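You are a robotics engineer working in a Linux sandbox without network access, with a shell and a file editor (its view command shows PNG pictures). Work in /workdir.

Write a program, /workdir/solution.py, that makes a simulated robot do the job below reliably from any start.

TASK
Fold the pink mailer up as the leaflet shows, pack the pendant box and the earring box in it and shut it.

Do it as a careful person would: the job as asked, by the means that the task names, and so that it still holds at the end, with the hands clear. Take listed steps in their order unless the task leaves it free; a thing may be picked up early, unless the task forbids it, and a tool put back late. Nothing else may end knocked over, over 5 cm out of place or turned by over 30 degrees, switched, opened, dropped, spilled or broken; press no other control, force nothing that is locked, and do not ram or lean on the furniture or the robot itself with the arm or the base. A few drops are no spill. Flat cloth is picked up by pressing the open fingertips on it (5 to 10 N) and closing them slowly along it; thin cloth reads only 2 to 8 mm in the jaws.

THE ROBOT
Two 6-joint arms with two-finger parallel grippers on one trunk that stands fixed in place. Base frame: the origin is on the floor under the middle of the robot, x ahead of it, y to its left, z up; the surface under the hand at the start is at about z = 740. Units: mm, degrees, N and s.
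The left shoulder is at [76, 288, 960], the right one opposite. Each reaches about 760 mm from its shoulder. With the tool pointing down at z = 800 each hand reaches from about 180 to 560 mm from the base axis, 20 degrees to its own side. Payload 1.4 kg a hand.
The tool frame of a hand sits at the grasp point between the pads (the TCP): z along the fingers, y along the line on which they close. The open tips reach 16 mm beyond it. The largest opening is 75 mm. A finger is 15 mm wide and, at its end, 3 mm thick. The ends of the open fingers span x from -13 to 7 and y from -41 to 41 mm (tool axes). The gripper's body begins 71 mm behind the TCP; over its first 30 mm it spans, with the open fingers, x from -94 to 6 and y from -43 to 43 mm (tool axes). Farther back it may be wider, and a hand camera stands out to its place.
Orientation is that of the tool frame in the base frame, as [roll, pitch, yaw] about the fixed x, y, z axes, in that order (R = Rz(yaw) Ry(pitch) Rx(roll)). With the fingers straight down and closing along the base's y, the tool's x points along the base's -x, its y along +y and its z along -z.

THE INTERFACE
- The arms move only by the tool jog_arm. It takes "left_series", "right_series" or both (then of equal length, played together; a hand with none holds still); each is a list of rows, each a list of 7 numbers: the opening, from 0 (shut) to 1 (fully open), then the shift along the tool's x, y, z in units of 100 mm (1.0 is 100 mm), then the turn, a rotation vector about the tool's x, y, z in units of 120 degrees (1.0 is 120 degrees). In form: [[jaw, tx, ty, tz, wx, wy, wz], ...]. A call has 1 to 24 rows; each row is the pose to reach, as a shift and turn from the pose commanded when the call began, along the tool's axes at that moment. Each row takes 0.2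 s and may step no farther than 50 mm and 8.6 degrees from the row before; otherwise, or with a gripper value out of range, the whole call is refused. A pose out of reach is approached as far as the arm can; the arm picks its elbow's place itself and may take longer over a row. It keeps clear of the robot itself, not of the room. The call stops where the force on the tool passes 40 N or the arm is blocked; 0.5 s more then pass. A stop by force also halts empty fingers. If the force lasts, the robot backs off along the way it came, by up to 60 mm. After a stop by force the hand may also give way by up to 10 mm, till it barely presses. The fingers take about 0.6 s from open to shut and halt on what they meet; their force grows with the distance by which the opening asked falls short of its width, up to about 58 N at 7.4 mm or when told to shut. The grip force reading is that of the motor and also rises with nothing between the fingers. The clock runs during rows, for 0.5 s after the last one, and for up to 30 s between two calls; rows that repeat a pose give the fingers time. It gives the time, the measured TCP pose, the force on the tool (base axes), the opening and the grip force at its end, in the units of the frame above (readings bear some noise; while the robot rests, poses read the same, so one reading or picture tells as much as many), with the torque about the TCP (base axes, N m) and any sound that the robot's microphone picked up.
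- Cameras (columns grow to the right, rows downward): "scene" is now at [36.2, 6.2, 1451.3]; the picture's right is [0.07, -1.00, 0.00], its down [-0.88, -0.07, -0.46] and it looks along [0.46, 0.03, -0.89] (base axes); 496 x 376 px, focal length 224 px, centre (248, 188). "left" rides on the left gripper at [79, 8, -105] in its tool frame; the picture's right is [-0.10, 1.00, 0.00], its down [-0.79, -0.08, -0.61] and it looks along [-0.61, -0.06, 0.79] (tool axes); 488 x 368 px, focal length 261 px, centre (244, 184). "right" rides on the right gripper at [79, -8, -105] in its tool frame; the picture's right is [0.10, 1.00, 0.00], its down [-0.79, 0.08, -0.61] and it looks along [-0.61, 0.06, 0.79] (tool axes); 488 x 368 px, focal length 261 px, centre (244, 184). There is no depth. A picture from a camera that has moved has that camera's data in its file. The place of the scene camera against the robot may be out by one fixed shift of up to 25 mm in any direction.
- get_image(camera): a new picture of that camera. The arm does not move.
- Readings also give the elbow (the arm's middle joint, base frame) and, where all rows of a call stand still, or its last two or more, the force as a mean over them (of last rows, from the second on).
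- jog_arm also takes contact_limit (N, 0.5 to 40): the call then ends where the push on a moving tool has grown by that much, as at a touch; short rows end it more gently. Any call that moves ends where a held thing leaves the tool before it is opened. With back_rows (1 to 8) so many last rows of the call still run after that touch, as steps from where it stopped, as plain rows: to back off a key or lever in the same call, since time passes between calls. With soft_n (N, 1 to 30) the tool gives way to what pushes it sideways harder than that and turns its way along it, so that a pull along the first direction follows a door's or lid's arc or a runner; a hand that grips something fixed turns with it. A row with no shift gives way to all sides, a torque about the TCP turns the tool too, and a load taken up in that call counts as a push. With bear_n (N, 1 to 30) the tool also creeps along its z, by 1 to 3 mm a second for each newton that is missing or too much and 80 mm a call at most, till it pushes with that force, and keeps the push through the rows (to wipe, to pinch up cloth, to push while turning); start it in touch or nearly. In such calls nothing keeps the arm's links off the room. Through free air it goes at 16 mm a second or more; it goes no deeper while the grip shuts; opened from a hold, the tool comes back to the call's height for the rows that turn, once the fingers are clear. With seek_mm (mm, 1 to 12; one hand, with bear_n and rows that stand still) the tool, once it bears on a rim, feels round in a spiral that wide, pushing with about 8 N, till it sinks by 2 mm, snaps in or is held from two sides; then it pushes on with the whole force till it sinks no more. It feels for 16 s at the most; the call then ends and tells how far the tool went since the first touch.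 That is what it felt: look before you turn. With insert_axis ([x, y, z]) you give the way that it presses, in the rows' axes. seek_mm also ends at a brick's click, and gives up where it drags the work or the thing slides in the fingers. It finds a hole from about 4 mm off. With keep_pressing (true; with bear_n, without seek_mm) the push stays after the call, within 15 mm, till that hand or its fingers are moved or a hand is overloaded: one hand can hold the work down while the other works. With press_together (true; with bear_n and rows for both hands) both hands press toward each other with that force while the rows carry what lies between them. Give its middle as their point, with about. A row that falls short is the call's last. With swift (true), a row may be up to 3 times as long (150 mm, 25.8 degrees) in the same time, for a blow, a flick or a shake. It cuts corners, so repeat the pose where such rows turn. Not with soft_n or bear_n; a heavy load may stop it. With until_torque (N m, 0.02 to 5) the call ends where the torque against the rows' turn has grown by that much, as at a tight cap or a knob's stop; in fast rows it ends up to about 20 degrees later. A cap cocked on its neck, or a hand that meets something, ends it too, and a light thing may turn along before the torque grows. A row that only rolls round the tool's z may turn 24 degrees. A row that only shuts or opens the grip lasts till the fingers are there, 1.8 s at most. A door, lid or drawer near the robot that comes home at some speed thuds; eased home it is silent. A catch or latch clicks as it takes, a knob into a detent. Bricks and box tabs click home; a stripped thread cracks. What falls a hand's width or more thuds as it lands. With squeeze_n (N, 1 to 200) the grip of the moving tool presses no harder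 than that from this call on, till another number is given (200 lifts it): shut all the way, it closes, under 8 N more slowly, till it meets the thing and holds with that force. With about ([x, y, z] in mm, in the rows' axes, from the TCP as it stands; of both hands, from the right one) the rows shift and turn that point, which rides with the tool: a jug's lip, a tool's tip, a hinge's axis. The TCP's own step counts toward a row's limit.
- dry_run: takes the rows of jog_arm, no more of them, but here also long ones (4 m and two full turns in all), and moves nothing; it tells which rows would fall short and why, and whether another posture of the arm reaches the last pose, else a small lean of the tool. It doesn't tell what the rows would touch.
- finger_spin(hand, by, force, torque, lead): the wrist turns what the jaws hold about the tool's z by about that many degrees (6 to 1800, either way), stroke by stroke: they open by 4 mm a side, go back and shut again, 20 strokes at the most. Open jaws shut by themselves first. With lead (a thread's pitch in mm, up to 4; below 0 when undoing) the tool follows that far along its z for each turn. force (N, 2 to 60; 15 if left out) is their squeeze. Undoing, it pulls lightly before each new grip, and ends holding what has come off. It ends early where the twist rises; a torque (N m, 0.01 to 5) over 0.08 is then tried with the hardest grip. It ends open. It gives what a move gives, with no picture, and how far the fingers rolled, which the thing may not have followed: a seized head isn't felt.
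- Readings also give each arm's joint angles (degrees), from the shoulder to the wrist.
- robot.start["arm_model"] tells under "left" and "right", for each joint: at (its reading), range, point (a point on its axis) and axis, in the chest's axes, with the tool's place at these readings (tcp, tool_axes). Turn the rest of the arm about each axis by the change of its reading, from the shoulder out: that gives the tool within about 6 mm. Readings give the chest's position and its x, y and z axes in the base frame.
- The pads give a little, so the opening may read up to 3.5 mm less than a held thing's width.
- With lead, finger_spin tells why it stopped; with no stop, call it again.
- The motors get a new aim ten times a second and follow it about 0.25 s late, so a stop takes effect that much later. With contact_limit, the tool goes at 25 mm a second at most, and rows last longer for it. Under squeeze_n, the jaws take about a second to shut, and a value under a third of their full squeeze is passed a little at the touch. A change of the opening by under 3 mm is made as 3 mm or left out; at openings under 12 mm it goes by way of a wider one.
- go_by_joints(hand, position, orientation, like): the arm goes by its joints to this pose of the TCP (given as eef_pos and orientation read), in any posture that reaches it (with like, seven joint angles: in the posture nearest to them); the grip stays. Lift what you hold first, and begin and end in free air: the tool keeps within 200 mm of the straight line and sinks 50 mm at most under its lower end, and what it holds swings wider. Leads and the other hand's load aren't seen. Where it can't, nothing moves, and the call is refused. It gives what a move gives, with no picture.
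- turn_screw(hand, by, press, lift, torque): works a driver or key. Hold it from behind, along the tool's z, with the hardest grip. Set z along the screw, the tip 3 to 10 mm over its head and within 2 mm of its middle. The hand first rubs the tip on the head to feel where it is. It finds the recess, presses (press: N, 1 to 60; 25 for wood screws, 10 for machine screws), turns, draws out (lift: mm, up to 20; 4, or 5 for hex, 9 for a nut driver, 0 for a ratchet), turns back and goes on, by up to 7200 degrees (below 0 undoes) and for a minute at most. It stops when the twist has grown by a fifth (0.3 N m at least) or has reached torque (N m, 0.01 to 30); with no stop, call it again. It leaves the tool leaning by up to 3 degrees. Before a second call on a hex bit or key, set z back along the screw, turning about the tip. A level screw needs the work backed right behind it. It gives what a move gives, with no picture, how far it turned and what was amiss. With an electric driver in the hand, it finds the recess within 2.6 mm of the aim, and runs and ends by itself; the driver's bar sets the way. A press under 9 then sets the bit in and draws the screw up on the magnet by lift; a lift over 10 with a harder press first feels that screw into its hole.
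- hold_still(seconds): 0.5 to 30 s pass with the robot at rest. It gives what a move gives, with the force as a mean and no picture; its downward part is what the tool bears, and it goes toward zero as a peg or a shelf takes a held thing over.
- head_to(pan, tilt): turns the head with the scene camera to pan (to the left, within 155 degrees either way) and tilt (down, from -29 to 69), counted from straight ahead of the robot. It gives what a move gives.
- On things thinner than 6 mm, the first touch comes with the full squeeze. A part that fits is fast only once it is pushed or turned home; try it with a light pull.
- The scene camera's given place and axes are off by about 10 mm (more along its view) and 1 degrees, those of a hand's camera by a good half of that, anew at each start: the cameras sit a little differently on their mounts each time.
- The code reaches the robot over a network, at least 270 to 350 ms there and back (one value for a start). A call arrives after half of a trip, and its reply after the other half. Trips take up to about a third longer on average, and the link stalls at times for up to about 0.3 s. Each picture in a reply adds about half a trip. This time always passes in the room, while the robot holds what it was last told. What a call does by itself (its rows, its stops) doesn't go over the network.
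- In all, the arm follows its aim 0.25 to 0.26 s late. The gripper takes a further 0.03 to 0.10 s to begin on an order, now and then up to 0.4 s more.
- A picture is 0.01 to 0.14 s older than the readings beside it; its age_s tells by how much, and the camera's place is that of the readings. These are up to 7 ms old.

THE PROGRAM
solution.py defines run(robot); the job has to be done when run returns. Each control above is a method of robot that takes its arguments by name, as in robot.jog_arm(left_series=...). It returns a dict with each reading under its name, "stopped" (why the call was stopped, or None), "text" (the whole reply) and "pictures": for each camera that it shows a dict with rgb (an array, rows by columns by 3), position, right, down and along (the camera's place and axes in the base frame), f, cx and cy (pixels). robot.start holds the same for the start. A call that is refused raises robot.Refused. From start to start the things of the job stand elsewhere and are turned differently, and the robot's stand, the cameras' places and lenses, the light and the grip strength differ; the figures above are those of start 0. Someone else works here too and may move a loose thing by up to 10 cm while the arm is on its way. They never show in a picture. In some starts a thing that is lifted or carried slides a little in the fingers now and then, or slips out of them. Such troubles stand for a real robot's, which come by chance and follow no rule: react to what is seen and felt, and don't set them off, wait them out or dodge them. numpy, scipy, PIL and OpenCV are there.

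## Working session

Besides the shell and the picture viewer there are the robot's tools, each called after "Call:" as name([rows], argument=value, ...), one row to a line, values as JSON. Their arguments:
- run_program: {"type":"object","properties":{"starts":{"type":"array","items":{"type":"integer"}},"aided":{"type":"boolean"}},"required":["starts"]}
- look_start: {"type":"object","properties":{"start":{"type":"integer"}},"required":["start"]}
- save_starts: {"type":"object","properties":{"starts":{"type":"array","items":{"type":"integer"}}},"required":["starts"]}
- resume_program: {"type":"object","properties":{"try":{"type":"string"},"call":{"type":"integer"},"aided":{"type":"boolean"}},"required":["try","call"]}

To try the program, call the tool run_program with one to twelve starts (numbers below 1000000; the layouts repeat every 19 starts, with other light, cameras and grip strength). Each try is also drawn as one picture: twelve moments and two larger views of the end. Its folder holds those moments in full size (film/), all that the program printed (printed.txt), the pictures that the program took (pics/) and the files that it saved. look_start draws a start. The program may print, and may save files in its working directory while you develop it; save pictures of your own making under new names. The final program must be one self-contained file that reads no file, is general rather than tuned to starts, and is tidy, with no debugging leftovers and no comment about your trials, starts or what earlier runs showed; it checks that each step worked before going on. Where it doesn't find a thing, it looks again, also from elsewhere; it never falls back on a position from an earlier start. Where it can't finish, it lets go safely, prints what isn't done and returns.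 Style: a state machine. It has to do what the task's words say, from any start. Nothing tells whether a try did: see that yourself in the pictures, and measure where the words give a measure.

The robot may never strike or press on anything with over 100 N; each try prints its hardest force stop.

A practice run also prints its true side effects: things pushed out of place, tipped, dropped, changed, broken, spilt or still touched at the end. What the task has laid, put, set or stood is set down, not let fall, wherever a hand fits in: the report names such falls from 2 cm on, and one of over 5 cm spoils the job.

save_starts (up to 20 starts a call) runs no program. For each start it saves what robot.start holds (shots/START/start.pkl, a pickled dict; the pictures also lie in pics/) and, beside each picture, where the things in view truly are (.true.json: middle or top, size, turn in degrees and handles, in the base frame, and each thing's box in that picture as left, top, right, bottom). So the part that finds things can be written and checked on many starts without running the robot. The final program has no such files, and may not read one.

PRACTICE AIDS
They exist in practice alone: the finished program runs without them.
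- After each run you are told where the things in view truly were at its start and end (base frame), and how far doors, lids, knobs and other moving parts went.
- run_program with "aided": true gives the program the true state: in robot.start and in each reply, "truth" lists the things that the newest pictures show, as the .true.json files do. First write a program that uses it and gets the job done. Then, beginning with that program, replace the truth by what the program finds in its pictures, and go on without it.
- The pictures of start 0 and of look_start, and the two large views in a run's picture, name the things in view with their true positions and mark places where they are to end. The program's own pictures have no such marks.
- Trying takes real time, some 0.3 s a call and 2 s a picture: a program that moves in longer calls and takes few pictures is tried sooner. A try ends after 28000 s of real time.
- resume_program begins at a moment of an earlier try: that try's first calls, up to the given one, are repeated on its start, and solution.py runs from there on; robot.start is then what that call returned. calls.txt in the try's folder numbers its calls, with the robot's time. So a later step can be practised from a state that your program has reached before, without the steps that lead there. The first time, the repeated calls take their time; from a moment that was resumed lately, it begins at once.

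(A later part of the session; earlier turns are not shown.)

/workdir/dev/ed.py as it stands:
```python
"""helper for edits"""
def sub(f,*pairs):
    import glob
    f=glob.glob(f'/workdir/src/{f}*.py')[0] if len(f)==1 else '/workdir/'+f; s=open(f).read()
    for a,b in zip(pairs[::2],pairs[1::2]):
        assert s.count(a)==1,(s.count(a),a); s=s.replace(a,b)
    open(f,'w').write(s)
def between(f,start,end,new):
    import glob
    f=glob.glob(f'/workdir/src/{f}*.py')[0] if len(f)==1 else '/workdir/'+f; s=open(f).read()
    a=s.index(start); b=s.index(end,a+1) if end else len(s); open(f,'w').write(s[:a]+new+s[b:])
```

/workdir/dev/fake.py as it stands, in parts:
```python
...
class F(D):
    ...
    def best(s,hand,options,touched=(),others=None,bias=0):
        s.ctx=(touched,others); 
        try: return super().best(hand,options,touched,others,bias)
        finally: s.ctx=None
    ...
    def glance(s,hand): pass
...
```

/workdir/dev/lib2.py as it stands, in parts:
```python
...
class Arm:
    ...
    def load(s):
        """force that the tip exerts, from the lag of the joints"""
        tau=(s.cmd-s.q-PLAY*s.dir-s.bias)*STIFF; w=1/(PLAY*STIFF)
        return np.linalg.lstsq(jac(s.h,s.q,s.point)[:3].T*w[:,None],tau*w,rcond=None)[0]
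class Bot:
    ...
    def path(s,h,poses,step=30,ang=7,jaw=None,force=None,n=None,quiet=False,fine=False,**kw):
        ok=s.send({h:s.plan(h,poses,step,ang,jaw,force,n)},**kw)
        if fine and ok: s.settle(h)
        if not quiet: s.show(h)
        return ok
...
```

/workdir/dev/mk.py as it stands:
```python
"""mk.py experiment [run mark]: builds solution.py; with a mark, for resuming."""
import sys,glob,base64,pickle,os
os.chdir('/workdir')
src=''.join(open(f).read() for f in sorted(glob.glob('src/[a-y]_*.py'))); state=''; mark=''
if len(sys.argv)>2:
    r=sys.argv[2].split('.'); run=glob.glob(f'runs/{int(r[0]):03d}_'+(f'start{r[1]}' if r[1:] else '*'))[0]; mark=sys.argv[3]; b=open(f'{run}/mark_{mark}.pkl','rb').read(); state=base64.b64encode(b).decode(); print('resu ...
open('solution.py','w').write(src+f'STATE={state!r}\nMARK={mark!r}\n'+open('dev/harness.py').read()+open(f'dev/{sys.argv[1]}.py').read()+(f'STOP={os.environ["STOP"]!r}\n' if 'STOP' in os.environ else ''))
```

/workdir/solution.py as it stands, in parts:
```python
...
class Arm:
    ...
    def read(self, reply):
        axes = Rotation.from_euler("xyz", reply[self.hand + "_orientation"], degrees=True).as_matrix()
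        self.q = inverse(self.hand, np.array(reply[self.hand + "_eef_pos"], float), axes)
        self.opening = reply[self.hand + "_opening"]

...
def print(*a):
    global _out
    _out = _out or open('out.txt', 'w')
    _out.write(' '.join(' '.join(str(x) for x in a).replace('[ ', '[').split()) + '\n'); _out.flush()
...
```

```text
truly, parts that move: pink mailer front wall turns from 90 (shut) to 0 (open) degrees: 0 at the start, 0 to 0 on the way, 0 at the end; pink mailer back wall turns from 90 (shut) to 0 (open) degrees: -0 at the start, -0 to -0 on the way, -0 at the end; pink mailer right outer wall turns from 90 (shut) to 0 (open) degrees: -0 at the start, -0 to -0 on the way, -0 at the end; pink mailer left outer wall turns from 90 (shut) to 0 (open) degrees: -0 at the start, -0 to -0 on the way, -0 at the end; pink mailer right front ear turns from 90 (shut) to 0 (open) degrees: -0 at the start, -0 to -0 on the way, -0 at the end; pink mailer left front ear turns from 90 (shut) to 0 (open) degrees: -0 at the start, -0 to -0 on the way, -0 at the end; pink mailer right back ear turns from 90 (shut) to 0 (open) degrees: 0 at the start, 0 to 0 on the way, 0 at the end; pink mailer left back ear turns from 90 (shut) to 0 (open) degrees: 0 at the start, 0 to 0 on the way, 0 at the end

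start 65: the program ran to its end; ended at 0 s after 0 calls; force stops 0; side effects: none; picture: runs/135_start65/film.png
truly, at the start (base frame, mm): pink mailer middle [382.0, 155.0, 741.0], turned -53.0 degrees; pendant box middle [494.0, -193.0, 757.0], turned -119.0 degrees; pink mailer inside top [385.0, 158.0, 743.0], turned -53.0 degrees; earring box middle [403.0, -142.0, 757.0], turned -119.0 degrees; pink mailer left outer wall middle [310.0, 251.0, 741.0], turned to -0.0 degrees (shut 90.0, open 0.0); pink mailer front wall middle [314.0, 104.0, 741.0], turned to 0.0 degrees (shut 90.0, open 0.0); pink mailer left front ear middle [249.0, 192.0, 741.0], turned to -0.0 degrees (shut 90.0, open 0.0); pink mailer left wall top middle [289.0, 279.0, 741.0], turned to 0.0 degrees (shut 90.0, open 0.0); pink mailer back wall middle [450.0, 207.0, 741.0], turned to -0.0 degrees (shut 90.0, open 0.0); pink mailer left back ear middle [384.0, 293.0, 741.0], turned to 0.0 degrees (shut 90.0, open 0.0); pink mailer left inner wall middle [268.0, 306.0, 741.0], turned to 0.0 degrees (shut 90.0, open 0.0); pink mailer right outer wall middle [454.0, 59.0, 741.0], turned to -0.0 degrees (shut 90.0, open 0.0); pink mailer right front ear middle [380.0, 18.0, 741.0], turned to -0.0 degrees (shut 90.0, open 0.0); pink mailer left lid wing middle [458.0, 337.0, 741.0], turned to 0.0 degrees (shut 90.0, open 0.0); pink mailer lid middle [517.0, 257.0, 741.0], turned to -0.0 degrees (shut 90.0, open 0.0); pink mailer right back ear middle [514.0, 119.0, 741.0], turned to 0.0 degrees (shut 90.0, open 0.0)
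truly, at the end (base frame, mm): pink mailer middle [382.0, 155.0, 741.0], turned -53.0 degrees; pendant box middle [494.0, -193.0, 757.0], turned -119.0 degrees; pink mailer inside top [385.0, 158.0, 743.0], turned -53.0 degrees; earring box middle [403.0, -142.0, 757.0], turned -119.0 degrees; pink mailer left outer wall middle [310.0, 251.0, 741.0], turned to -0.0 degrees (shut 90.0, open 0.0); pink mailer front wall middle [314.0, 104.0, 741.0], turned to 0.0 degrees (shut 90.0, open 0.0); pink mailer left front ear middle [249.0, 192.0, 741.0], turned to -0.0 degrees (shut 90.0, open 0.0); pink mailer left wall top middle [289.0, 279.0, 741.0], turned to 0.0 degrees (shut 90.0, open 0.0); pink mailer back wall middle [450.0, 207.0, 741.0], turned to -0.0 degrees (shut 90.0, open 0.0); pink mailer left back ear middle [384.0, 293.0, 741.0], turned to 0.0 degrees (shut 90.0, open 0.0); pink mailer left inner wall middle [268.0, 306.0, 741.0], turned to 0.0 degrees (shut 90.0, open 0.0); pink mailer right outer wall middle [454.0, 59.0, 741.0], turned to -0.0 degrees (shut 90.0, open 0.0); pink mailer right front ear middle [380.0, 18.0, 741.0], turned to -0.0 degrees (shut 90.0, open 0.0); pink mailer left lid wing middle [458.0, 337.0, 741.0], turned to 0.0 degrees (shut 90.0, open 0.0); pink mailer lid middle [517.0, 257.0, 741.0], turned to -0.0 degrees (shut 90.0, open 0.0); pink mailer right back ear middle [514.0, 119.0, 741.0], turned to 0.0 degrees (shut 90.0, open 0.0)
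truly, parts that move: pink mailer left outer wall turns from 90 (shut) to 0 (open) degrees: -0 at the start, -0 to -0 on the way, -0 at the end; pink mailer front wall turns from 90 (shut) to 0 (open) degrees: 0 at the start, 0 to 0 on the way, 0 at the end; pink mailer left front ear turns from 90 (shut) to 0 (open) degrees: -0 at the start, -0 to -0 on the way, -0 at the end; pink mailer left wall top turns from 90 (shut) to 0 (open) degrees: 0 at the start, 0 to 0 on the way, 0 at the end; pink mailer back wall turns from 90 (shut) to 0 (open) degrees: -0 at the start, -0 to -0 on the way, -0 at the end; pink mailer left back ear turns from 90 (shut) to 0 (open) degrees: 0 at the start, 0 to 0 on the way, 0 at the end; pink mailer left inner wall turns from 90 (shut) to 0 (open) degrees: 0 at the start, 0 to 0 on the way, 0 at the end; pink mailer right outer wall turns from 90 (shut) to 0 (open) degrees: -0 at the start, -0 to -0 on the way, -0 at the end

start 66: the program ran to its end; ended at 0 s after 0 calls; force stops 0; side effects: none; picture: runs/135_start66/film.png
truly, at the start (base frame, mm): pink mailer middle [338.0, 101.0, 741.0], turned -72.0 degrees; pendant box middle [439.0, -204.0, 757.0], turned 41.0 degrees; pink mailer inside top [342.0, 102.0, 743.0], turned -72.0 degrees; earring box middle [508.0, -283.0, 757.0], turned 41.0 degrees; pink mailer front wall middle [257.0, 74.0, 741.0], turned to 0.0 degrees (shut 90.0, open 0.0); order board middle [472.0, -241.0, 744.0], turned 41.0 degrees; pink mailer back wall middle [419.0, 128.0, 741.0], turned to -0.0 degrees (shut 90.0, open 0.0); pink mailer left outer wall middle [300.0, 215.0, 741.0], turned to -0.0 degrees (shut 90.0, open 0.0); pink mailer left front ear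 middle [224.0, 178.0, 741.0], turned to -0.0 degrees (shut 90.0, open 0.0); pink mailer right outer wall middle [376.0, -13.0, 741.0], turned to -0.0 degrees (shut 90.0, open 0.0); pink mailer right front ear middle [292.0, -29.0, 741.0], turned to -0.0 degrees (shut 90.0, open 0.0); pink mailer right inner wall middle [397.0, -79.0, 741.0], turned to 0.0 degrees (shut 90.0, open 0.0); pink mailer left back ear middle [384.0, 231.0, 741.0], turned to 0.0 degrees (shut 90.0, open 0.0); pink mailer left wall top middle [290.0, 248.0, 741.0], turned to 0.0 degrees (shut 90.0, open 0.0); pink mailer right back ear middle [452.0, 24.0, 741.0], turned to 0.0 degrees (shut 90.0, open 0.0); pink mailer right wall top middle [387.0, -46.0, 741.0], turned to 0.0 degrees (shut 90.0, open 0.0)
truly, at the end (base frame, mm): pink mailer middle [338.0, 101.0, 741.0], turned -72.0 degrees; pendant box middle [439.0, -204.0, 757.0], turned 41.0 degrees; pink mailer inside top [342.0, 102.0, 743.0], turned -72.0 degrees; earring box middle [508.0, -283.0, 757.0], turned 41.0 degrees; pink mailer front wall middle [257.0, 74.0, 741.0], turned to 0.0 degrees (shut 90.0, open 0.0); order board middle [472.0, -241.0, 744.0], turned 41.0 degrees; pink mailer back wall middle [419.0, 128.0, 741.0], turned to -0.0 degrees (shut 90.0, open 0.0); pink mailer left outer wall middle [300.0, 215.0, 741.0], turned to -0.0 degrees (shut 90.0, open 0.0); pink mailer left front ear middle [224.0, 178.0, 741.0], turned to -0.0 degrees (shut 90.0, open 0.0); pink mailer right outer wall middle [376.0, -13.0, 741.0], turned to -0.0 degrees (shut 90.0, open 0.0); pink mailer right front ear middle [292.0, -29.0, 741.0], turned to -0.0 degrees (shut 90.0, open 0.0); pink mailer right inner wall middle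 [397.0, -79.0, 741.0], turned to 0.0 degrees (shut 90.0, open 0.0); pink mailer left back ear middle [384.0, 231.0, 741.0], turned to 0.0 degrees (shut 90.0, open 0.0); pink mailer left wall top middle [290.0, 248.0, 741.0], turned to 0.0 degrees (shut 90.0, open 0.0); pink mailer right back ear middle [452.0, 24.0, 741.0], turned to 0.0 degrees (shut 90.0, open 0.0); pink mailer right wall top middle [387.0, -46.0, 741.0], turned to 0.0 degrees (shut 90.0, open 0.0)
truly, parts that move: pink mailer front wall turns from 90 (shut) to 0 (open) degrees: 0 at the start, 0 to 0 on the way, 0 at the end; pink mailer back wall turns from 90 (shut) to 0 (open) degrees: -0 at the start, -0 to -0 on the way, -0 at the end; pink mailer left outer wall turns from 90 (shut) to 0 (open) degrees: -0 at the start, -0 to -0 on the way, -0 at the end; pink mailer left front ear turns from 90 (shut) to 0 (open) degrees: -0 at the start, -0 to -0 on the way, -0 at the end; pink mailer right outer wall turns from 90 (shut) to 0 (open) degrees: -0 at the start, -0 to -0 on the way, -0 at the end; pink mailer right front ear turns from 90 (shut) to 0 (open) degrees: -0 at the start, -0 to -0 on the way, -0 at the end; pink mailer right inner wall turns from 90 (shut) to 0 (open) degrees: 0 at the start, 0 to 0 on the way, 0 at the end; pink mailer left back ear turns from 90 (shut) to 0 (open) degrees: 0 at the start, 0 to 0 on the way, 0 at the end

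start 67: the program ran to its end; ended at 0 s after 0 calls; force stops 0; side effects: none; picture: runs/135_start67/film.png
truly, at the start (base frame, mm): pink mailer middle [434.0, 232.0, 741.0], turned -92.0 degrees; pendant box middle [509.0, -93.0, 757.0], turned -23.0 degrees; pink mailer inside top [438.0, 232.0, 743.0], turned -92.0 degrees; earring box middle [468.0, -189.0, 757.0], turned -23.0 degrees; pink mailer front wall middle [349.0, 234.0, 741.0], turned to 0.0 degrees (shut 90.0, open 0.0); pink mailer right front ear middle [347.0, 126.0, 741.0], turned to -0.0 degrees (shut 90.0, open 0.0); pink mailer right outer wall middle [430.0, 112.0, 741.0], turned to -0.0 degrees (shut 90.0, open 0.0); pink mailer right wall top middle [429.0, 77.0, 741.0], turned to 0.0 degrees (shut 90.0, open 0.0); pink mailer left front ear middle [354.0, 343.0, 741.0], turned to -0.0 degrees (shut 90.0, open 0.0); pink mailer right inner wall middle [428.0, 43.0, 741.0], turned to 0.0 degrees (shut 90.0, open 0.0); pink mailer back wall middle [520.0, 229.0, 741.0], turned to -0.0 degrees (shut 90.0, open 0.0); pink mailer right back ear middle [515.0, 120.0, 741.0], turned to 0.0 degrees (shut 90.0, open 0.0); pink mailer left outer wall middle [438.0, 352.0, 741.0], turned to -0.0 degrees (shut 90.0, open 0.0); pink mailer left wall top middle [439.0, 386.0, 741.0], turned to 0.0 degrees (shut 90.0, open 0.0); pink mailer left back ear middle [522.0, 338.0, 741.0], turned to 0.0 degrees (shut 90.0, open 0.0); pink mailer left inner wall middle [440.0, 421.0, 741.0], turned to 0.0 degrees (shut 90.0, open 0.0)
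truly, at the end (base frame, mm): pink mailer middle [434.0, 232.0, 741.0], turned -92.0 degrees; pendant box middle [509.0, -93.0, 757.0], turned -23.0 degrees; pink mailer inside top [438.0, 232.0, 743.0], turned -92.0 degrees; earring box middle [468.0, -189.0, 757.0], turned -23.0 degrees; pink mailer front wall middle [349.0, 234.0, 741.0], turned to 0.0 degrees (shut 90.0, open 0.0); pink mailer right front ear middle [347.0, 126.0, 741.0], turned to -0.0 degrees (shut 90.0, open 0.0); pink mailer right outer wall middle [430.0, 112.0, 741.0], turned to -0.0 degrees (shut 90.0, open 0.0); pink mailer right wall top middle [429.0, 77.0, 741.0], turned to 0.0 degrees (shut 90.0, open 0.0); pink mailer left front ear middle [354.0, 343.0, 741.0], turned to -0.0 degrees (shut 90.0, open 0.0); pink mailer right inner wall middle [428.0, 43.0, 741.0], turned to 0.0 degrees (shut 90.0, open 0.0); pink mailer back wall middle [520.0, 229.0, 741.0], turned to -0.0 degrees (shut 90.0, open 0.0); pink mailer right back ear middle [515.0, 120.0, 741.0], turned to 0.0 degrees (shut 90.0, open 0.0); pink mailer left outer wall middle [438.0, 352.0, 741.0], turned to -0.0 degrees (shut 90.0, open 0.0); pink mailer left wall top middle [439.0, 386.0, 741.0], turned to 0.0 degrees (shut 90.0, open 0.0); pink mailer left back ear middle [522.0, 338.0, 741.0], turned to 0.0 degrees (shut 90.0, open 0.0); pink mailer left inner wall middle [440.0, 421.0, 741.0], turned to 0.0 degrees (shut 90.0, open 0.0)
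truly, parts that move: pink mailer front wall turns from 90 (shut) to 0 (open) degrees: 0 at the start, 0 to 0 on the way, 0 at the end; pink mailer right front ear turns from 90 (shut) to 0 (open) degrees: -0 at the start, -0 to -0 on the way, -0 at the end; pink mailer right outer wall turns from 90 (shut) to 0 (open) degrees: -0 at the start, -0 to -0 on the way, -0 at the end; pink mailer right wall top turns from 90 (shut) to 0 (open) degrees: 0 at the start, 0 to 0 on the way, 0 at the end; pink mailer left front ear turns from 90 (shut) to 0 (open) degrees: -0 at the start, -0 to -0 on the way, -0 at the end; pink mailer right inner wall turns from 90 (shut) to 0 (open) degrees: 0 at the start, 0 to 0 on the way, 0 at the end; pink mailer back wall turns from 90 (shut) to 0 (open) degrees: -0 at the start, -0 to -0 on the way, -0 at the end; pink mailer right back ear turns from 90 (shut) to 0 (open) degrees: 0 at the start, 0 to 0 on the way, 0 at the end

start 68: the program ran to its end; ended at 0 s after 0 calls; force stops 0; side effects: none; picture: runs/135_start68/film.png
truly, at the start (base frame, mm): pink mailer middle [300.0, 146.0, 741.0], turned -86.0 degrees; pendant box middle [386.0, -268.0, 757.0], turned 70.0 degrees; pink mailer inside top [304.0, 146.0, 743.0], turned -86.0 degrees; earring box middle [485.0, -304.0, 757.0], turned 70.0 degrees; pink mailer front wall middle [215.0, 139.0, 741.0], turned to 0.0 degrees (shut 90.0, open 0.0); pink mailer back wall middle [386.0, 153.0, 741.0], turned to -0.0 degrees (shut 90.0, open 0.0); pink mailer right outer wall middle [310.0, 26.0, 741.0], turned to -0.0 degrees (shut 90.0, open 0.0); pink mailer right front ear middle [225.0, 31.0, 741.0], turned to -0.0 degrees (shut 90.0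, open 0.0); pink mailer right back ear middle [393.0, 44.0, 741.0], turned to 0.0 degrees (shut 90.0, open 0.0); pink mailer right wall top middle [312.0, -8.0, 741.0], turned to 0.0 degrees (shut 90.0, open 0.0); pink mailer left outer wall middle [291.0, 266.0, 741.0], turned to -0.0 degrees (shut 90.0, open 0.0); pink mailer left front ear middle [208.0, 248.0, 741.0], turned to -0.0 degrees (shut 90.0, open 0.0); pink mailer left back ear middle [376.0, 261.0, 741.0], turned to 0.0 degrees (shut 90.0, open 0.0); pink mailer right inner wall middle [315.0, -43.0, 741.0], turned to 0.0 degrees (shut 90.0, open 0.0); pink mailer lid middle [469.0, 159.0, 741.0], turned to -0.0 degrees (shut 90.0, open 0.0); pink mailer left wall top middle [288.0, 300.0, 741.0], turned to 0.0 degrees (shut 90.0, open 0.0)
truly, at the end (base frame, mm): pink mailer middle [300.0, 146.0, 741.0], turned -86.0 degrees; pendant box middle [386.0, -268.0, 757.0], turned 70.0 degrees; pink mailer inside top [304.0, 146.0, 743.0], turned -86.0 degrees; earring box middle [485.0, -304.0, 757.0], turned 70.0 degrees; pink mailer front wall middle [215.0, 139.0, 741.0], turned to 0.0 degrees (shut 90.0, open 0.0); pink mailer back wall middle [386.0, 153.0, 741.0], turned to -0.0 degrees (shut 90.0, open 0.0); pink mailer right outer wall middle [310.0, 26.0, 741.0], turned to -0.0 degrees (shut 90.0, open 0.0); pink mailer right front ear middle [225.0, 31.0, 741.0], turned to -0.0 degrees (shut 90.0, open 0.0); pink mailer right back ear middle [393.0, 44.0, 741.0], turned to 0.0 degrees (shut 90.0, open 0.0); pink mailer right wall top middle [312.0, -8.0, 741.0], turned to 0.0 degrees (shut 90.0, open 0.0); pink mailer left outer wall middle [291.0, 266.0, 741.0], turned to -0.0 degrees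 (shut 90.0, open 0.0); pink mailer left front ear middle [208.0, 248.0, 741.0], turned to -0.0 degrees (shut 90.0, open 0.0); pink mailer left back ear middle [376.0, 261.0, 741.0], turned to 0.0 degrees (shut 90.0, open 0.0); pink mailer right inner wall middle [315.0, -43.0, 741.0], turned to 0.0 degrees (shut 90.0, open 0.0); pink mailer lid middle [469.0, 159.0, 741.0], turned to -0.0 degrees (shut 90.0, open 0.0); pink mailer left wall top middle [288.0, 300.0, 741.0], turned to 0.0 degrees (shut 90.0, open 0.0)
truly, parts that move: pink mailer front wall turns from 90 (shut) to 0 (open) degrees: 0 at the start, 0 to 0 on the way, 0 at the end; pink mailer back wall turns from 90 (shut) to 0 (open) degrees: -0 at the start, -0 to -0 on the way, -0 at the end; pink mailer right outer wall turns from 90 (shut) to 0 (open) degrees: -0 at the start, -0 to -0 on the way, -0 at the end; pink mailer right front ear turns from 90 (shut) to 0 (open) degrees: -0 at the start, -0 to -0 on the way, -0 at the end; pink mailer right back ear turns from 90 (shut) to 0 (open) degrees: 0 at the start, 0 to 0 on the way, 0 at the end; pink mailer right wall top turns from 90 (shut) to 0 (open) degrees: 0 at the start, 0 to 0 on the way, 0 at the end; pink mailer left outer wall turns from 90 (shut) to 0 (open) degrees: -0 at the start, -0 to -0 on the way, -0 at the end; pink mailer left front ear turns from 90 (shut) to 0 (open) degrees: -0 at the start, -0 to -0 on the way, -0 at the end

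start 69: the program ran to its end; ended at 0 s after 0 calls; force stops 0; side effects: none; picture: runs/135_start69/film.png
truly, at the start (base frame, mm): pink mailer middle [290.0, 248.0, 741.0], turned -66.0 degrees; pendant box middle [371.0, -163.0, 757.0], turned -172.0 degrees; pink mailer inside top [293.0, 249.0, 743.0], turned -66.0 degrees; earring box middle [357.0, -59.0, 757.0], turned -172.0 degrees; pink mailer left back ear middle [323.0, 381.0, 741.0], turned to 0.0 degrees (shut 90.0, open 0.0); pink mailer back wall middle [368.0, 282.0, 741.0], turned to -0.0 degrees (shut 90.0, open 0.0); pink mailer left outer wall middle [242.0, 358.0, 741.0], turned to -0.0 degrees (shut 90.0, open 0.0); pink mailer left lid wing middle [405.0, 407.0, 741.0], turned to 0.0 degrees (shut 90.0, open 0.0); pink mailer left wall top middle [228.0, 390.0, 741.0], turned to 0.0 degrees (shut 90.0, open 0.0); pink mailer lid middle [445.0, 316.0, 741.0], turned to -0.0 degrees (shut 90.0, open 0.0); pink mailer left inner wall middle [214.0, 421.0, 741.0], turned to 0.0 degrees (shut 90.0, open 0.0); pink mailer front wall middle [212.0, 214.0, 741.0], turned to 0.0 degrees (shut 90.0, open 0.0); pink mailer right back ear middle [410.0, 182.0, 741.0], turned to 0.0 degrees (shut 90.0, open 0.0); pink mailer tuck flap middle [518.0, 348.0, 741.0], turned to -0.0 degrees (shut 90.0, open 0.0); pink mailer right lid wing middle [485.0, 224.0, 741.0], turned to 0.0 degrees (shut 90.0, open 0.0); pink mailer right outer wall middle [338.0, 138.0, 741.0], turned to -0.0 degrees (shut 90.0, open 0.0)
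truly, at the end (base frame, mm): pink mailer middle [290.0, 248.0, 741.0], turned -66.0 degrees; pendant box middle [371.0, -163.0, 757.0], turned -172.0 degrees; pink mailer inside top [293.0, 249.0, 743.0], turned -66.0 degrees; earring box middle [357.0, -59.0, 757.0], turned -172.0 degrees; pink mailer left back ear middle [323.0, 381.0, 741.0], turned to 0.0 degrees (shut 90.0, open 0.0); pink mailer back wall middle [368.0, 282.0, 741.0], turned to -0.0 degrees (shut 90.0, open 0.0); pink mailer left outer wall middle [242.0, 358.0, 741.0], turned to -0.0 degrees (shut 90.0, open 0.0); pink mailer left lid wing middle [405.0, 407.0, 741.0], turned to 0.0 degrees (shut 90.0, open 0.0); pink mailer left wall top middle [228.0, 390.0, 741.0], turned to 0.0 degrees (shut 90.0, open 0.0); pink mailer lid middle [445.0, 316.0, 741.0], turned to -0.0 degrees (shut 90.0, open 0.0); pink mailer left inner wall middle [214.0, 421.0, 741.0], turned to 0.0 degrees (shut 90.0, open 0.0); pink mailer front wall middle [212.0, 214.0, 741.0], turned to 0.0 degrees (shut 90.0, open 0.0); pink mailer right back ear middle [410.0, 182.0, 741.0], turned to 0.0 degrees (shut 90.0, open 0.0); pink mailer tuck flap middle [518.0, 348.0, 741.0], turned to -0.0 degrees (shut 90.0, open 0.0); pink mailer right lid wing middle [485.0, 224.0, 741.0], turned to 0.0 degrees (shut 90.0, open 0.0); pink mailer right outer wall middle [338.0, 138.0, 741.0], turned to -0.0 degrees (shut 90.0, open 0.0)
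truly, parts that move: pink mailer left back ear turns from 90 (shut) to 0 (open) degrees: 0 at the start, 0 to 0 on the way, 0 at the end; pink mailer back wall turns from 90 (shut) to 0 (open) degrees: -0 at the start, -0 to -0 on the way, -0 at the end; pink mailer left outer wall turns from 90 (shut) to 0 (open) degrees: -0 at the start, -0 to -0 on the way, -0 at the end; pink mailer left lid wing turns from 90 (shut) to 0 (open) degrees: 0 at the start, 0 to 0 on the way, 0 at the end; pink mailer left wall top turns from 90 (shut) to 0 (open) degrees: 0 at the start, 0 to 0 on the way, 0 at the end; pink mailer lid turns from 90 (shut) to 0 (open) degrees: -0 at the start, -0 to -0 on the way, -0 at the end; pink mailer left inner wall turns from 90 (shut) to 0 (open) degrees: 0 at the start, 0 to 0 on the way, 0 at the end; pink mailer front wall turns from 90 (shut) to 0 (open) degrees: 0 at the start, 0 to 0 on the way, 0 at the end

start 70: the program ran to its end; ended at 0 s after 0 calls; force stops 0; side effects: none; picture: runs/135_start70/film.png
truly, at the start (base frame, mm): pink mailer middle [338.0, 166.0, 741.0], turned -113.0 degrees; pendant box middle [403.0, -161.0, 757.0], turned 126.0 degrees; pink mailer inside top [342.0, 164.0, 743.0], turned -113.0 degrees; earring box middle [487.0, -99.0, 757.0], turned 126.0 degrees; pink mailer front wall middle [260.0, 200.0, 741.0], turned to 0.0 degrees (shut 90.0, open 0.0); pink mailer right front ear middle [218.0, 100.0, 741.0], turned to -0.0 degrees (shut 90.0, open 0.0); pink mailer right outer wall middle [291.0, 56.0, 741.0], turned to -0.0 degrees (shut 90.0, open 0.0); pink mailer left front ear middle [304.0, 299.0, 741.0], turned to -0.0 degrees (shut 90.0, open 0.0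); pink mailer back wall middle [417.0, 132.0, 741.0], turned to -0.0 degrees (shut 90.0, open 0.0); pink mailer right wall top middle [277.0, 24.0, 741.0], turned to 0.0 degrees (shut 90.0, open 0.0); pink mailer left outer wall middle [386.0, 276.0, 741.0], turned to -0.0 degrees (shut 90.0, open 0.0); pink mailer right back ear middle [372.0, 33.0, 741.0], turned to 0.0 degrees (shut 90.0, open 0.0); pink mailer right inner wall middle [263.0, -8.0, 741.0], turned to 0.0 degrees (shut 90.0, open 0.0); pink mailer left wall top middle [400.0, 308.0, 741.0], turned to 0.0 degrees (shut 90.0, open 0.0); pink mailer left back ear middle [459.0, 232.0, 741.0], turned to 0.0 degrees (shut 90.0, open 0.0); pink mailer left inner wall middle [414.0, 339.0, 741.0], turned to 0.0 degrees (shut 90.0, open 0.0)
truly, at the end (base frame, mm): pink mailer middle [338.0, 166.0, 741.0], turned -113.0 degrees; pendant box middle [403.0, -161.0, 757.0], turned 126.0 degrees; pink mailer inside top [342.0, 164.0, 743.0], turned -113.0 degrees; earring box middle [487.0, -99.0, 757.0], turned 126.0 degrees; pink mailer front wall middle [260.0, 200.0, 741.0], turned to 0.0 degrees (shut 90.0, open 0.0); pink mailer right front ear middle [218.0, 100.0, 741.0], turned to -0.0 degrees (shut 90.0, open 0.0); pink mailer right outer wall middle [291.0, 56.0, 741.0], turned to -0.0 degrees (shut 90.0, open 0.0); pink mailer left front ear middle [304.0, 299.0, 741.0], turned to -0.0 degrees (shut 90.0, open 0.0); pink mailer back wall middle [417.0, 132.0, 741.0], turned to -0.0 degrees (shut 90.0, open 0.0); pink mailer right wall top middle [277.0, 24.0, 741.0], turned to 0.0 degrees (shut 90.0, open 0.0); pink mailer left outer wall middle [386.0, 276.0, 741.0], turned to -0.0 degrees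 (shut 90.0, open 0.0); pink mailer right back ear middle [372.0, 33.0, 741.0], turned to 0.0 degrees (shut 90.0, open 0.0); pink mailer right inner wall middle [263.0, -8.0, 741.0], turned to 0.0 degrees (shut 90.0, open 0.0); pink mailer left wall top middle [400.0, 308.0, 741.0], turned to 0.0 degrees (shut 90.0, open 0.0); pink mailer left back ear middle [459.0, 232.0, 741.0], turned to 0.0 degrees (shut 90.0, open 0.0); pink mailer left inner wall middle [414.0, 339.0, 741.0], turned to 0.0 degrees (shut 90.0, open 0.0)
truly, parts that move: pink mailer front wall turns from 90 (shut) to 0 (open) degrees: 0 at the start, 0 to 0 on the way, 0 at the end; pink mailer right front ear turns from 90 (shut) to 0 (open) degrees: -0 at the start, -0 to -0 on the way, -0 at the end; pink mailer right outer wall turns from 90 (shut) to 0 (open) degrees: -0 at the start, -0 to -0 on the way, -0 at the end; pink mailer left front ear turns from 90 (shut) to 0 (open) degrees: -0 at the start, -0 to -0 on the way, -0 at the end; pink mailer back wall turns from 90 (shut) to 0 (open) degrees: -0 at the start, -0 to -0 on the way, -0 at the end; pink mailer right wall top turns from 90 (shut) to 0 (open) degrees: 0 at the start, 0 to 0 on the way, 0 at the end; pink mailer left outer wall turns from 90 (shut) to 0 (open) degrees: -0 at the start, -0 to -0 on the way, -0 at the end; pink mailer right back ear turns from 90 (shut) to 0 (open) degrees: 0 at the start, 0 to 0 on the way, 0 at the end

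start 71: the program ran to its end; ended at 0 s after 0 calls; force stops 0; side effects: none; picture: runs/135_start71/film.png
truly, at the start (base frame, mm): pink mailer middle [287.0, 137.0, 741.0], turned -75.0 degrees; pendant box middle [486.0, -256.0, 757.0], turned -97.0 degrees; pink mailer inside top [291.0, 138.0, 743.0], turned -75.0 degrees; earring box middle [382.0, -243.0, 757.0], turned -97.0 degrees; pink mailer back wall middle [370.0, 160.0, 741.0], turned to -0.0 degrees (shut 90.0, open 0.0); pink mailer front wall middle [205.0, 115.0, 741.0], turned to 0.0 degrees (shut 90.0, open 0.0); order board middle [437.0, -250.0, 744.0], turned -97.0 degrees; pink mailer right outer wall middle [318.0, 22.0, 741.0], turned to -0.0 degrees (shut 90.0, open 0.0); pink mailer right back ear middle [396.0, 54.0, 741.0], turned to 0.0 degrees (shut 90.0, open 0.0); pink mailer right inner wall middle [336.0, -45.0, 741.0], turned to 0.0 degrees (shut 90.0, open 0.0); pink mailer left outer wall middle [256.0, 253.0, 741.0], turned to -0.0 degrees (shut 90.0, open 0.0); pink mailer left back ear middle [340.0, 264.0, 741.0], turned to 0.0 degrees (shut 90.0, open 0.0); pink mailer right front ear middle [234.0, 11.0, 741.0], turned to -0.0 degrees (shut 90.0, open 0.0); pink mailer right wall top middle [327.0, -12.0, 741.0], turned to 0.0 degrees (shut 90.0, open 0.0); pink mailer lid middle [451.0, 182.0, 741.0], turned to -0.0 degrees (shut 90.0, open 0.0); pink mailer left front ear middle [177.0, 221.0, 741.0], turned to -0.0 degrees (shut 90.0, open 0.0)
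truly, at the end (base frame, mm): pink mailer middle [287.0, 137.0, 741.0], turned -75.0 degrees; pendant box middle [486.0, -256.0, 757.0], turned -97.0 degrees; pink mailer inside top [291.0, 138.0, 743.0], turned -75.0 degrees; earring box middle [382.0, -243.0, 757.0], turned -97.0 degrees; pink mailer back wall middle [370.0, 160.0, 741.0], turned to -0.0 degrees (shut 90.0, open 0.0); pink mailer front wall middle [205.0, 115.0, 741.0], turned to 0.0 degrees (shut 90.0, open 0.0); order board middle [437.0, -250.0, 744.0], turned -97.0 degrees; pink mailer right outer wall middle [318.0, 22.0, 741.0], turned to -0.0 degrees (shut 90.0, open 0.0); pink mailer right back ear middle [396.0, 54.0, 741.0], turned to 0.0 degrees (shut 90.0, open 0.0); pink mailer right inner wall middle [336.0, -45.0, 741.0], turned to 0.0 degrees (shut 90.0, open 0.0); pink mailer left outer wall middle [256.0, 253.0, 741.0], turned to -0.0 degrees (shut 90.0, open 0.0); pink mailer left back ear middle [340.0, 264.0, 741.0], turned to 0.0 degrees (shut 90.0, open 0.0); pink mailer right front ear middle [234.0, 11.0, 741.0], turned to -0.0 degrees (shut 90.0, open 0.0); pink mailer right wall top middle [327.0, -12.0, 741.0], turned to 0.0 degrees (shut 90.0, open 0.0); pink mailer lid middle [451.0, 182.0, 741.0], turned to -0.0 degrees (shut 90.0, open 0.0); pink mailer left front ear middle [177.0, 221.0, 741.0], turned to -0.0 degrees (shut 90.0, open 0.0)
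truly, parts that move: pink mailer back wall turns from 90 (shut) to 0 (open) degrees: -0 at the start, -0 to -0 on the way, -0 at the end; pink mailer front wall turns from 90 (shut) to 0 (open) degrees: 0 at the start, 0 to 0 on the way, 0 at the end; pink mailer right outer wall turns from 90 (shut) to 0 (open) degrees: -0 at the start, -0 to -0 on the way, -0 at the end; pink mailer right back ear turns from 90 (shut) to 0 (open) degrees: 0 at the start, 0 to 0 on the way, 0 at the end; pink mailer right inner wall turns from 90 (shut) to 0 (open) degrees: 0 at the start, 0 to 0 on the way, 0 at the end; pink mailer left outer wall turns from 90 (shut) to 0 (open) degrees: -0 at the start, -0 to -0 on the way, -0 at the end; pink mailer left back ear turns from 90 (shut) to 0 (open) degrees: 0 at the start, 0 to 0 on the way, 0 at the end; pink mailer right front ear turns from 90 (shut) to 0 (open) degrees: -0 at the start, -0 to -0 on the way, -0 at the end
```

```bash
cd /workdir && cat runs/135_start62/out.txt | tail; cat dev/harness.py; cat dev/fk.sh; head -30 dev/fake.py
```

```text
", line 2658, in body s.troubles = 0; s.run() ~~~~~^^ File "solution.py", line 2262, in run self.perform(state) ~~~~~~~~~~~~^^^^^^^ File "solution.py", line 2642, in perform s.k = getattr(s, 'k', 0) + 1; s.attempts[state.name] -= 1; s.k -= 1; save_mark(s, str(s.k + 1)); s.k += 1; s.attempts[state.name] += 1 ~~~~~~~~~^^^^^^^^^^^^^^^^^ File "solution.py", line 2570, in save_mark pickle.dump(d, open(f'mark_{name}.pkl', 'wb')) ~~~~~~~~~~~^^^^^^^^^^^^^^^^^^^^^^^^^^^^^^^^^^^ _pickle.PicklingError: Can't pickle <class '<run_path>.Trouble'>: import of module '<run_path>' failed
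END cpu 0 wall 0 calls 0
import pickle, base64, builtins, time, traceback
np.set_printoptions(precision=1, suppress=True, linewidth=200)
_out = None
def print(*a):
    global _out
    _out = _out or open('out.txt', 'w')
    _out.write(' '.join(' '.join(str(x) for x in a).replace('[ ', '[').split()) + '\n'); _out.flush()
def short(n): return ''.join(w[0] for w in n.replace('lid wing', 'wing').replace('lid','Lid').split())
class Proxy:
    def __init__(s, robot, calls): s.r, s.n, s.start, s.Refused, s.last, s.log, s.job, s.truth = robot, calls, robot.start, robot.Refused, robot.start, [], None, {}
    def __getattr__(s, name):
        def call(**k):
            r = getattr(s.r, name)(**k); s.n += 1
            if name == 'get_image':
                s.truth.update({t['name']: dict(t, n=s.n) for t in r.get('truth') or []}); p = dict(r['pictures'][k['camera']]); p['rgb'] = cv2.imencode('.png', p['rgb'])[1]
                s.log.append((s.n, k['camera'], p, {h: (a.q, a.opening, a.errors) for h, a in s.job.arms.items()}, r.get('truth'), s.job.mailer and (s.job.mailer.x, s.job.mailer.y, s.job.mailer.yaw, dict(s.job.mailer.folds))))
            elif name != 'dry_run':
                was, s.last = s.last, r
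                for l in r['text'].split('\n'):
                    if re.search('sound|click|thud|crack', l): print('   SOUND', s.n, l[:120], {k: v for k, v in r.items() if 'sound' in k})
                if r['stopped'] or 'short' in r['text']: 
                    print('  TEXT', s.n, (r['stopped'] or '')[:70], [l[:150] for l in r['text'].split('\n') if 'short' in l])
                    for h in SIDE:
                        if h + '_series' not in k and s.job.holding(h): print('    idle', h, 'moved', np.subtract(r[h + '_eef_pos'], was[h + '_eef_pos']), 'F', was[h + '_ft_force'], r[h + '_ft_force'], r['stopped'])
                    if 'left the tool' not in r['text']:
                        for h in SIDE:
                            if h + '_series' in k: print('   ', h, 'q', np.round(r[h + '_joint angles']), 'from', s.job.arms[h].q.round(), 'to', s.job.arms[h].command.round(), 'at', r[h + '_eef_pos'], 'F', r[h + '_ft_force'], 'rows', len(k[h + '_series']))
            return r
        return call
def true_mailer(truth, old):
    T = {t['name'].replace('pink mailer ', ''): t for t in truth}
    m = (old or Mailer(400, 100, 0)).folded({k: t['now'] for k, t in T.items() if 'now' in t})
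    A, Bw = [], []
    MID = {'front wall': (-85.4, 0), 'back wall': (85.6, 0), 'lid': (169.6, 0), 'tuck flap': (251.5, 0)}
    for h, s in SIDE.items(): MID.update({h + ' front ear': (-84.1, s * 108.7), h + ' back ear': (84.1, s * 108.7), h + ' outer wall': (0, s * 119.8), h + ' wall top': (0, s * 154.7), h + ' inner wall': (0, s * 189.1)})
    for k, t in T.items():
        if k == 'pink mailer': A += [np.zeros(3)]; Bw += [t['centre']]
        elif k in MID and all(n in T or n == 'base' for n in (PANELS[k].parent, PANELS[PANELS[k].parent].parent or 'base')): A += [m.place(k, (*MID[k], 1.5))]; Bw += [t['centre']]
    if len(A) < 3: return m, T
    A, Bw = np.array(A)[:, :2], np.array(Bw)[:, :2]; a, b = A - A.mean(0), Bw - Bw.mean(0)
    yaw = atan2((a[:, 0] * b[:, 1] - a[:, 1] * b[:, 0]).sum(), (a * b).sum()); c = Bw.mean(0) - turn(yaw * EZ)[:2, :2] @ A.mean(0)
    return replace(m, x=c[0], y=c[1], yaw=yaw), T
def brief(m): return f'{m.x:.1f} {m.y:.1f} {m.yaw:.1f} ' + ' '.join(f'{short(k)}={v:.0f}' for k, v in m.folds.items() if abs(v) > 1.5)
def save_mark(s, name):
    d = {k: v for k, v in s.__dict__.items() if k not in ('robot', 'arms', 'mailer', 'blocks', 'seen', 'holds', 'cargo')}
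    d['_holds'] = {h: v.__dict__ for h, v in getattr(s, 'holds', {}).items()}; c = getattr(s, 'cargo', None); d['_cargo'] = c and (c.hand, c.name, c.source, c.put.__dict__, c.slip)
    d['_arms'] = {h: a.__dict__ for h, a in s.arms.items()}; d['_mailer'] = s.mailer and (s.mailer.x, s.mailer.y, s.mailer.yaw, s.mailer.folds); d['_n'] = s.robot.n
    d['_blocks'] = {k: b.__dict__ for k, b in s.blocks.items()}; d['_truth'] = s.robot.truth; d['_start'] = {h: {k: (v if k != 'rgb' else np.zeros((368, 488, 0))) for k, v in s.robot.start['pictures'][h].items()} for h in SIDE}
    pickle.dump(d, open(f'mark_{name}.pkl', 'wb'))
def restore(cls, p, d):
    job = cls(p); p.n = d.pop('_n'); p.truth = d.pop('_truth'); p.start = dict(p.start, pictures=d.pop('_start'))
    for h, v in d.pop('_arms').items(): job.arms[h].__dict__.update({'asked': v['jaw'], 'adrift': False, **v})
    m = d.pop('_mailer'); job.mailer = m and Mailer(*m); job.blocks = {k: Block(**b) for k, b in d.pop('_blocks').items()}; job.holds = {h: Hold(**v) for h, v in d.pop('_holds', {}).items()}; c = d.pop('_cargo', None); [setattr(v, 'place', job.where(h)) for h, v in job.holds.items() if v.place is None]; job.cargo = c and Cargo(*c[:3], Aim(**c[3]), *c[4:]); job.__dict__.update(d)
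    if hasattr(job, 'casts'): job.balances = {k: (v, 1) for k, v in job.casts.items()}
    return job
def launch(robot, cls, body):
    d = pickle.loads(base64.b64decode(STATE)) if STATE else None
    if d and 'pictures' not in robot.start or d and not all(h in robot.start['pictures'] for h in SIDE): robot.start['pictures'] = d['_start']
    p = Proxy(robot, 0); job = restore(cls, p, d) if d else cls(p); p.job = job; t = time.process_time(); w = time.time()
    try: body(job)
    except Exception:
        print(traceback.format_exc()[-700:] if 'SystemError' not in traceback.format_exc() else 'STOPPED')
    finally: print(f'END cpu {time.process_time() - t:.0f} wall {time.time() - w:.0f} calls {p.n}'); pickle.dump(p.log, open('log.pkl', 'wb'))
timeout 560 python3 dev/fake.py "$@" | grep -v "^lag\|^press\|pin at" | cut -c1-130 | awk '/^plan/{m=0; for(i=4;i<=NF;i++){if($i=="lean")break; v=$i; gsub(/[\[\]]/,"",v); if(v+0>m)m=v+0}; printf " {%s %d}", $2, m; next} {printf "\n%s", $0}'
"""fake.py run [mark]: plans the whole job from a mark with a robot that follows perfectly."""
import sys,pickle,glob,os,types,numpy as np
run=glob.glob(f'/workdir/runs/{sys.argv[1]}')[0]; mark=sys.argv[2] if len(sys.argv)>2 else '2'; n=int(run.split('start')[1])
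src=''.join(open(f).read() for f in sorted(glob.glob('/workdir/src/[a-y]_*.py')))+open('/workdir/dev/harness.py').read()+open('/workdir/dev/j1.py').read()
src=src.replace('        return sum(terms)','        self.terms = terms; return sum(terms)')
os.makedirs(f'/tmp/fake{n}',exist_ok=True); os.chdir(f'/tmp/fake{n}'); open('all.py','w').write(src)
m=types.ModuleType('sol'); sys.modules['sol']=m; exec(compile(src,'all.py','exec'),m.__dict__); globals().update({k:v for k,v in m.__dict__.items() if not k.startswith('__') and k not in ('run','print')})
m.print=lambda *a: print(' '.join(' '.join(str(x) for x in a).replace('[ ','[').split()),flush=True); m.save_mark=lambda *a:None
if len(sys.argv)>3: m.STOP=sys.argv[3]
m.TROUBLES=0; m.STOP=sys.argv[3] if len(sys.argv)>3 else ''; WHY=float(os.environ.get('WHY',60))
class Fake:
    class Refused(Exception): pass
    def __init__(s): s.start=pickle.load(open(f'/workdir/shots/{n%19}/start.pkl','rb')); s.t=0; s.width=0
    def jog_arm(s,**k):
        s.t+=max(len(v) for n,v in k.items() if 'series' in n)*.2+.8; r=dict(s.start,time=s.t,stopped=None,text='')
        for h,a in s.job.arms.items():
            c=Chain(h,a.target); r[h+'_eef_pos']=c.tcp; r[h+'_orientation']=Rotation.from_matrix(c.axes).as_euler('xyz',degrees=True); r[h+'_opening']=a.jaw
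        return r
class F(D):
    def look(s,hand,unsure):
        s.swing(hand,s.viewpoint(hand,[u for u in unsure if 'top' not in u],np.diag(doubts({**dict.fromkeys(unsure,8),'place':8,'yaw':2.5})**2),[]),s.arms[hand].jaw)
    def best(s,hand,options,touched=(),others=None,bias=0):
        s.ctx=(touched,others); 
        try: return super().best(hand,options,touched,others,bias)
        finally: s.ctx=None
    def accept(s,hand,costs,aims):
        if getattr(s,'ctx',None) and max(costs)>WHY:
            for k,(c,a) in enumerate(zip(costs,aims)):
                if c>WHY:
                    q=s.posture(hand,a)[None]; s.cost(hand,q,a.jaw,np.array([a.force],float),s.mailer.folded(a.folds),*s.ctx)
```

```bash
cd /workdir && sed -i "s/'seen', 'holds', 'cargo')}/'seen', 'holds', 'cargo', 'mishaps')}/" dev/harness.py && sed -n 30,70p dev/fake.py
```

```text
                    q=s.posture(hand,a)[None]; s.cost(hand,q,a.jaw,np.array([a.force],float),s.mailer.folded(a.folds),*s.ctx)
                    print('     aim',k,'joint/table/things/other/body/fingers/cmd/lead',np.array(s.terms)[:,0].round().astype(int),'q',q[0].round().astype(int))
        super().accept(hand,costs,aims)
    def glance(s,hand): pass
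    def seat_tabs(s,*a): s.clicks+=2; super().seat_tabs(*a)
    def relocate(s): pass
    def check_cargo(s): pass
    def measure_slip(s): pass
    def view(s,*a): return None
    def pick_out(s,*a): return True
    def where(s,hand,point=(0,0,0)):
        tip,axes=s.arms[hand].tip(); return s.mailer.local(tip+axes@point)
    def grip(s,hand,jaw,squeeze=200):
        o=Job.grip(s,hand,jaw,squeeze); return o if jaw else 66 if squeeze==7 else 9
    def course(s,goal):
        c=super().course(goal); print('   course to',brief(replace(goal,folds={})),'gap %.0f from %.0f'%(min(map(s.gap,c)),s.gap(s.mailer))); return c
f=Fake(); p=Proxy(f,0); job=restore(F,p,pickle.load(open(f'{run}/mark_{mark}.pkl','rb'))); p.job=f.job=job; job.calibrated=True; job.troubles=0; job.attempts.clear(); p.truth={}
try: job.run()
except SystemError: print('STOPPED')
print('end calls',p.n,'t',round(f.t),'cpu',round(time.process_time()))
```

```bash
cd /workdir && python3 - <<'EOF'
exec(open('/workdir/dev/ed.py').read())
between('dev/fake.py','    def best(s,hand','    def glance(s','')
EOF
cat > dev/smoke.py <<'EOF'
"""smoke.py: runs solution.py until its first robot call and the survey of a saved start."""
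import runpy,pickle,os,sys
os.makedirs('/tmp/smoke',exist_ok=True); os.chdir('/tmp/smoke')
class Done(BaseException): pass
class R:
    class Refused(Exception): pass
    start=pickle.load(open('/workdir/shots/100/start.pkl','rb'))
    def __getattr__(s,n):
        def call(**k): print('first call',n); raise Done
        return call
try: runpy.run_path('/workdir/solution.py')['run'](R())
except Done: print('smoke ok')
else: print('SMOKE FAILED', open('out.txt').read()[-600:] if os.path.exists('out.txt') else '')
EOF
python3 dev/mk.py j1 && python3 dev/smoke.py && time python3 dev/fake.py 134_start55 2 | cut -c1-60 | grep -v "^lag\|^press\|pin at" | tr '\n' '|' | cut -c1-2500
```

```text
first call jog_arm
smoke ok
2 move the mailer to work on the back wall [call 76 t 0 cpu |   course to 310.0 190.0 0.0  gap 32 from 25|3 hook the left lid wing [call 85 t 28 cpu 1]|4 lift the back wall [call 96 t 50 cpu 2]|5 push the back wall up [call 110 t 89 cpu 3]|6 move the mailer to work on the front wall [call 125 t 144 |   course to 380.0 190.0 0.0  gap 78 from 96|7 hook the right front ear [call 137 t 178 cpu 9]|8 lift the front wall [call 149 t 206 cpu 9]|9 crease the back wall [call 164 t 247 cpu 11]|10 clasp the front wall [call 181 t 301 cpu 16]|11 fold the right back ear in [call 192 t 329 cpu 17]|12 fold the right front ear in [call 198 t 352 cpu 19]|13 raise the right wall [call 206 t 378 cpu 21]|14 roll the right wall [call 214 t 398 cpu 22]|15 hold the right wall [call 243 t 450 cpu 23]|16 open the left lid wing [call 248 t 461 cpu 23]|17 fold the left back ear in [call 256 t 481 cpu 25]|18 fold the left front ear in [call 264 t 515 cpu 28]|19 move the mailer to work on the left wall [call 270 t 533 |   course to 390.0 110.0 0.0  gap 100 from 100|20 raise the left wall [call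 275 t 546 cpu 32]|21 roll the left wall [call 283 t 566 cpu 32]|22 move the mailer to work on the lid [call 312 t 617 cpu 33|   course to 420.0 110.0 0.0  gap 100 from 100|23 pack the pendant box [call 317 t 628 cpu 34]|24 put the pendant box in [call 327 t 652 cpu 34]|25 pack the pendant box [call 336 t 674 cpu 35]|26 pack the earring box [call 339 t 687 cpu 35]|27 put the earring box in [call 345 t 701 cpu 35]|28 pack the earring box [call 354 t 722 cpu 36]|29 hold the left wall [call 356 t 731 cpu 36]|30 fold the tuck flap [call 363 t 748 cpu 36]|31 fold the right lid wing [call 372 t 777 cpu 37]|32 hold the right rim [call 387 t 805 cpu 38]|33 fold the left lid wing [call 395 t 821 cpu 38]|34 lower the lid [call 411 t 850 cpu 39]|35 tuck the flap in [call 417 t 872 cpu 40]|36 press the lid shut [call 429 t 906 cpu 41]|37 let go [call 436 t 923 cpu 43]|38 stand clear [call 441 t 935 cpu 44]|The mailer is folded, packed and shut.|end calls 442 t 939 cpu 44|
real	0m43.752s
user	0m43.744s
sys	0m0.199s
```

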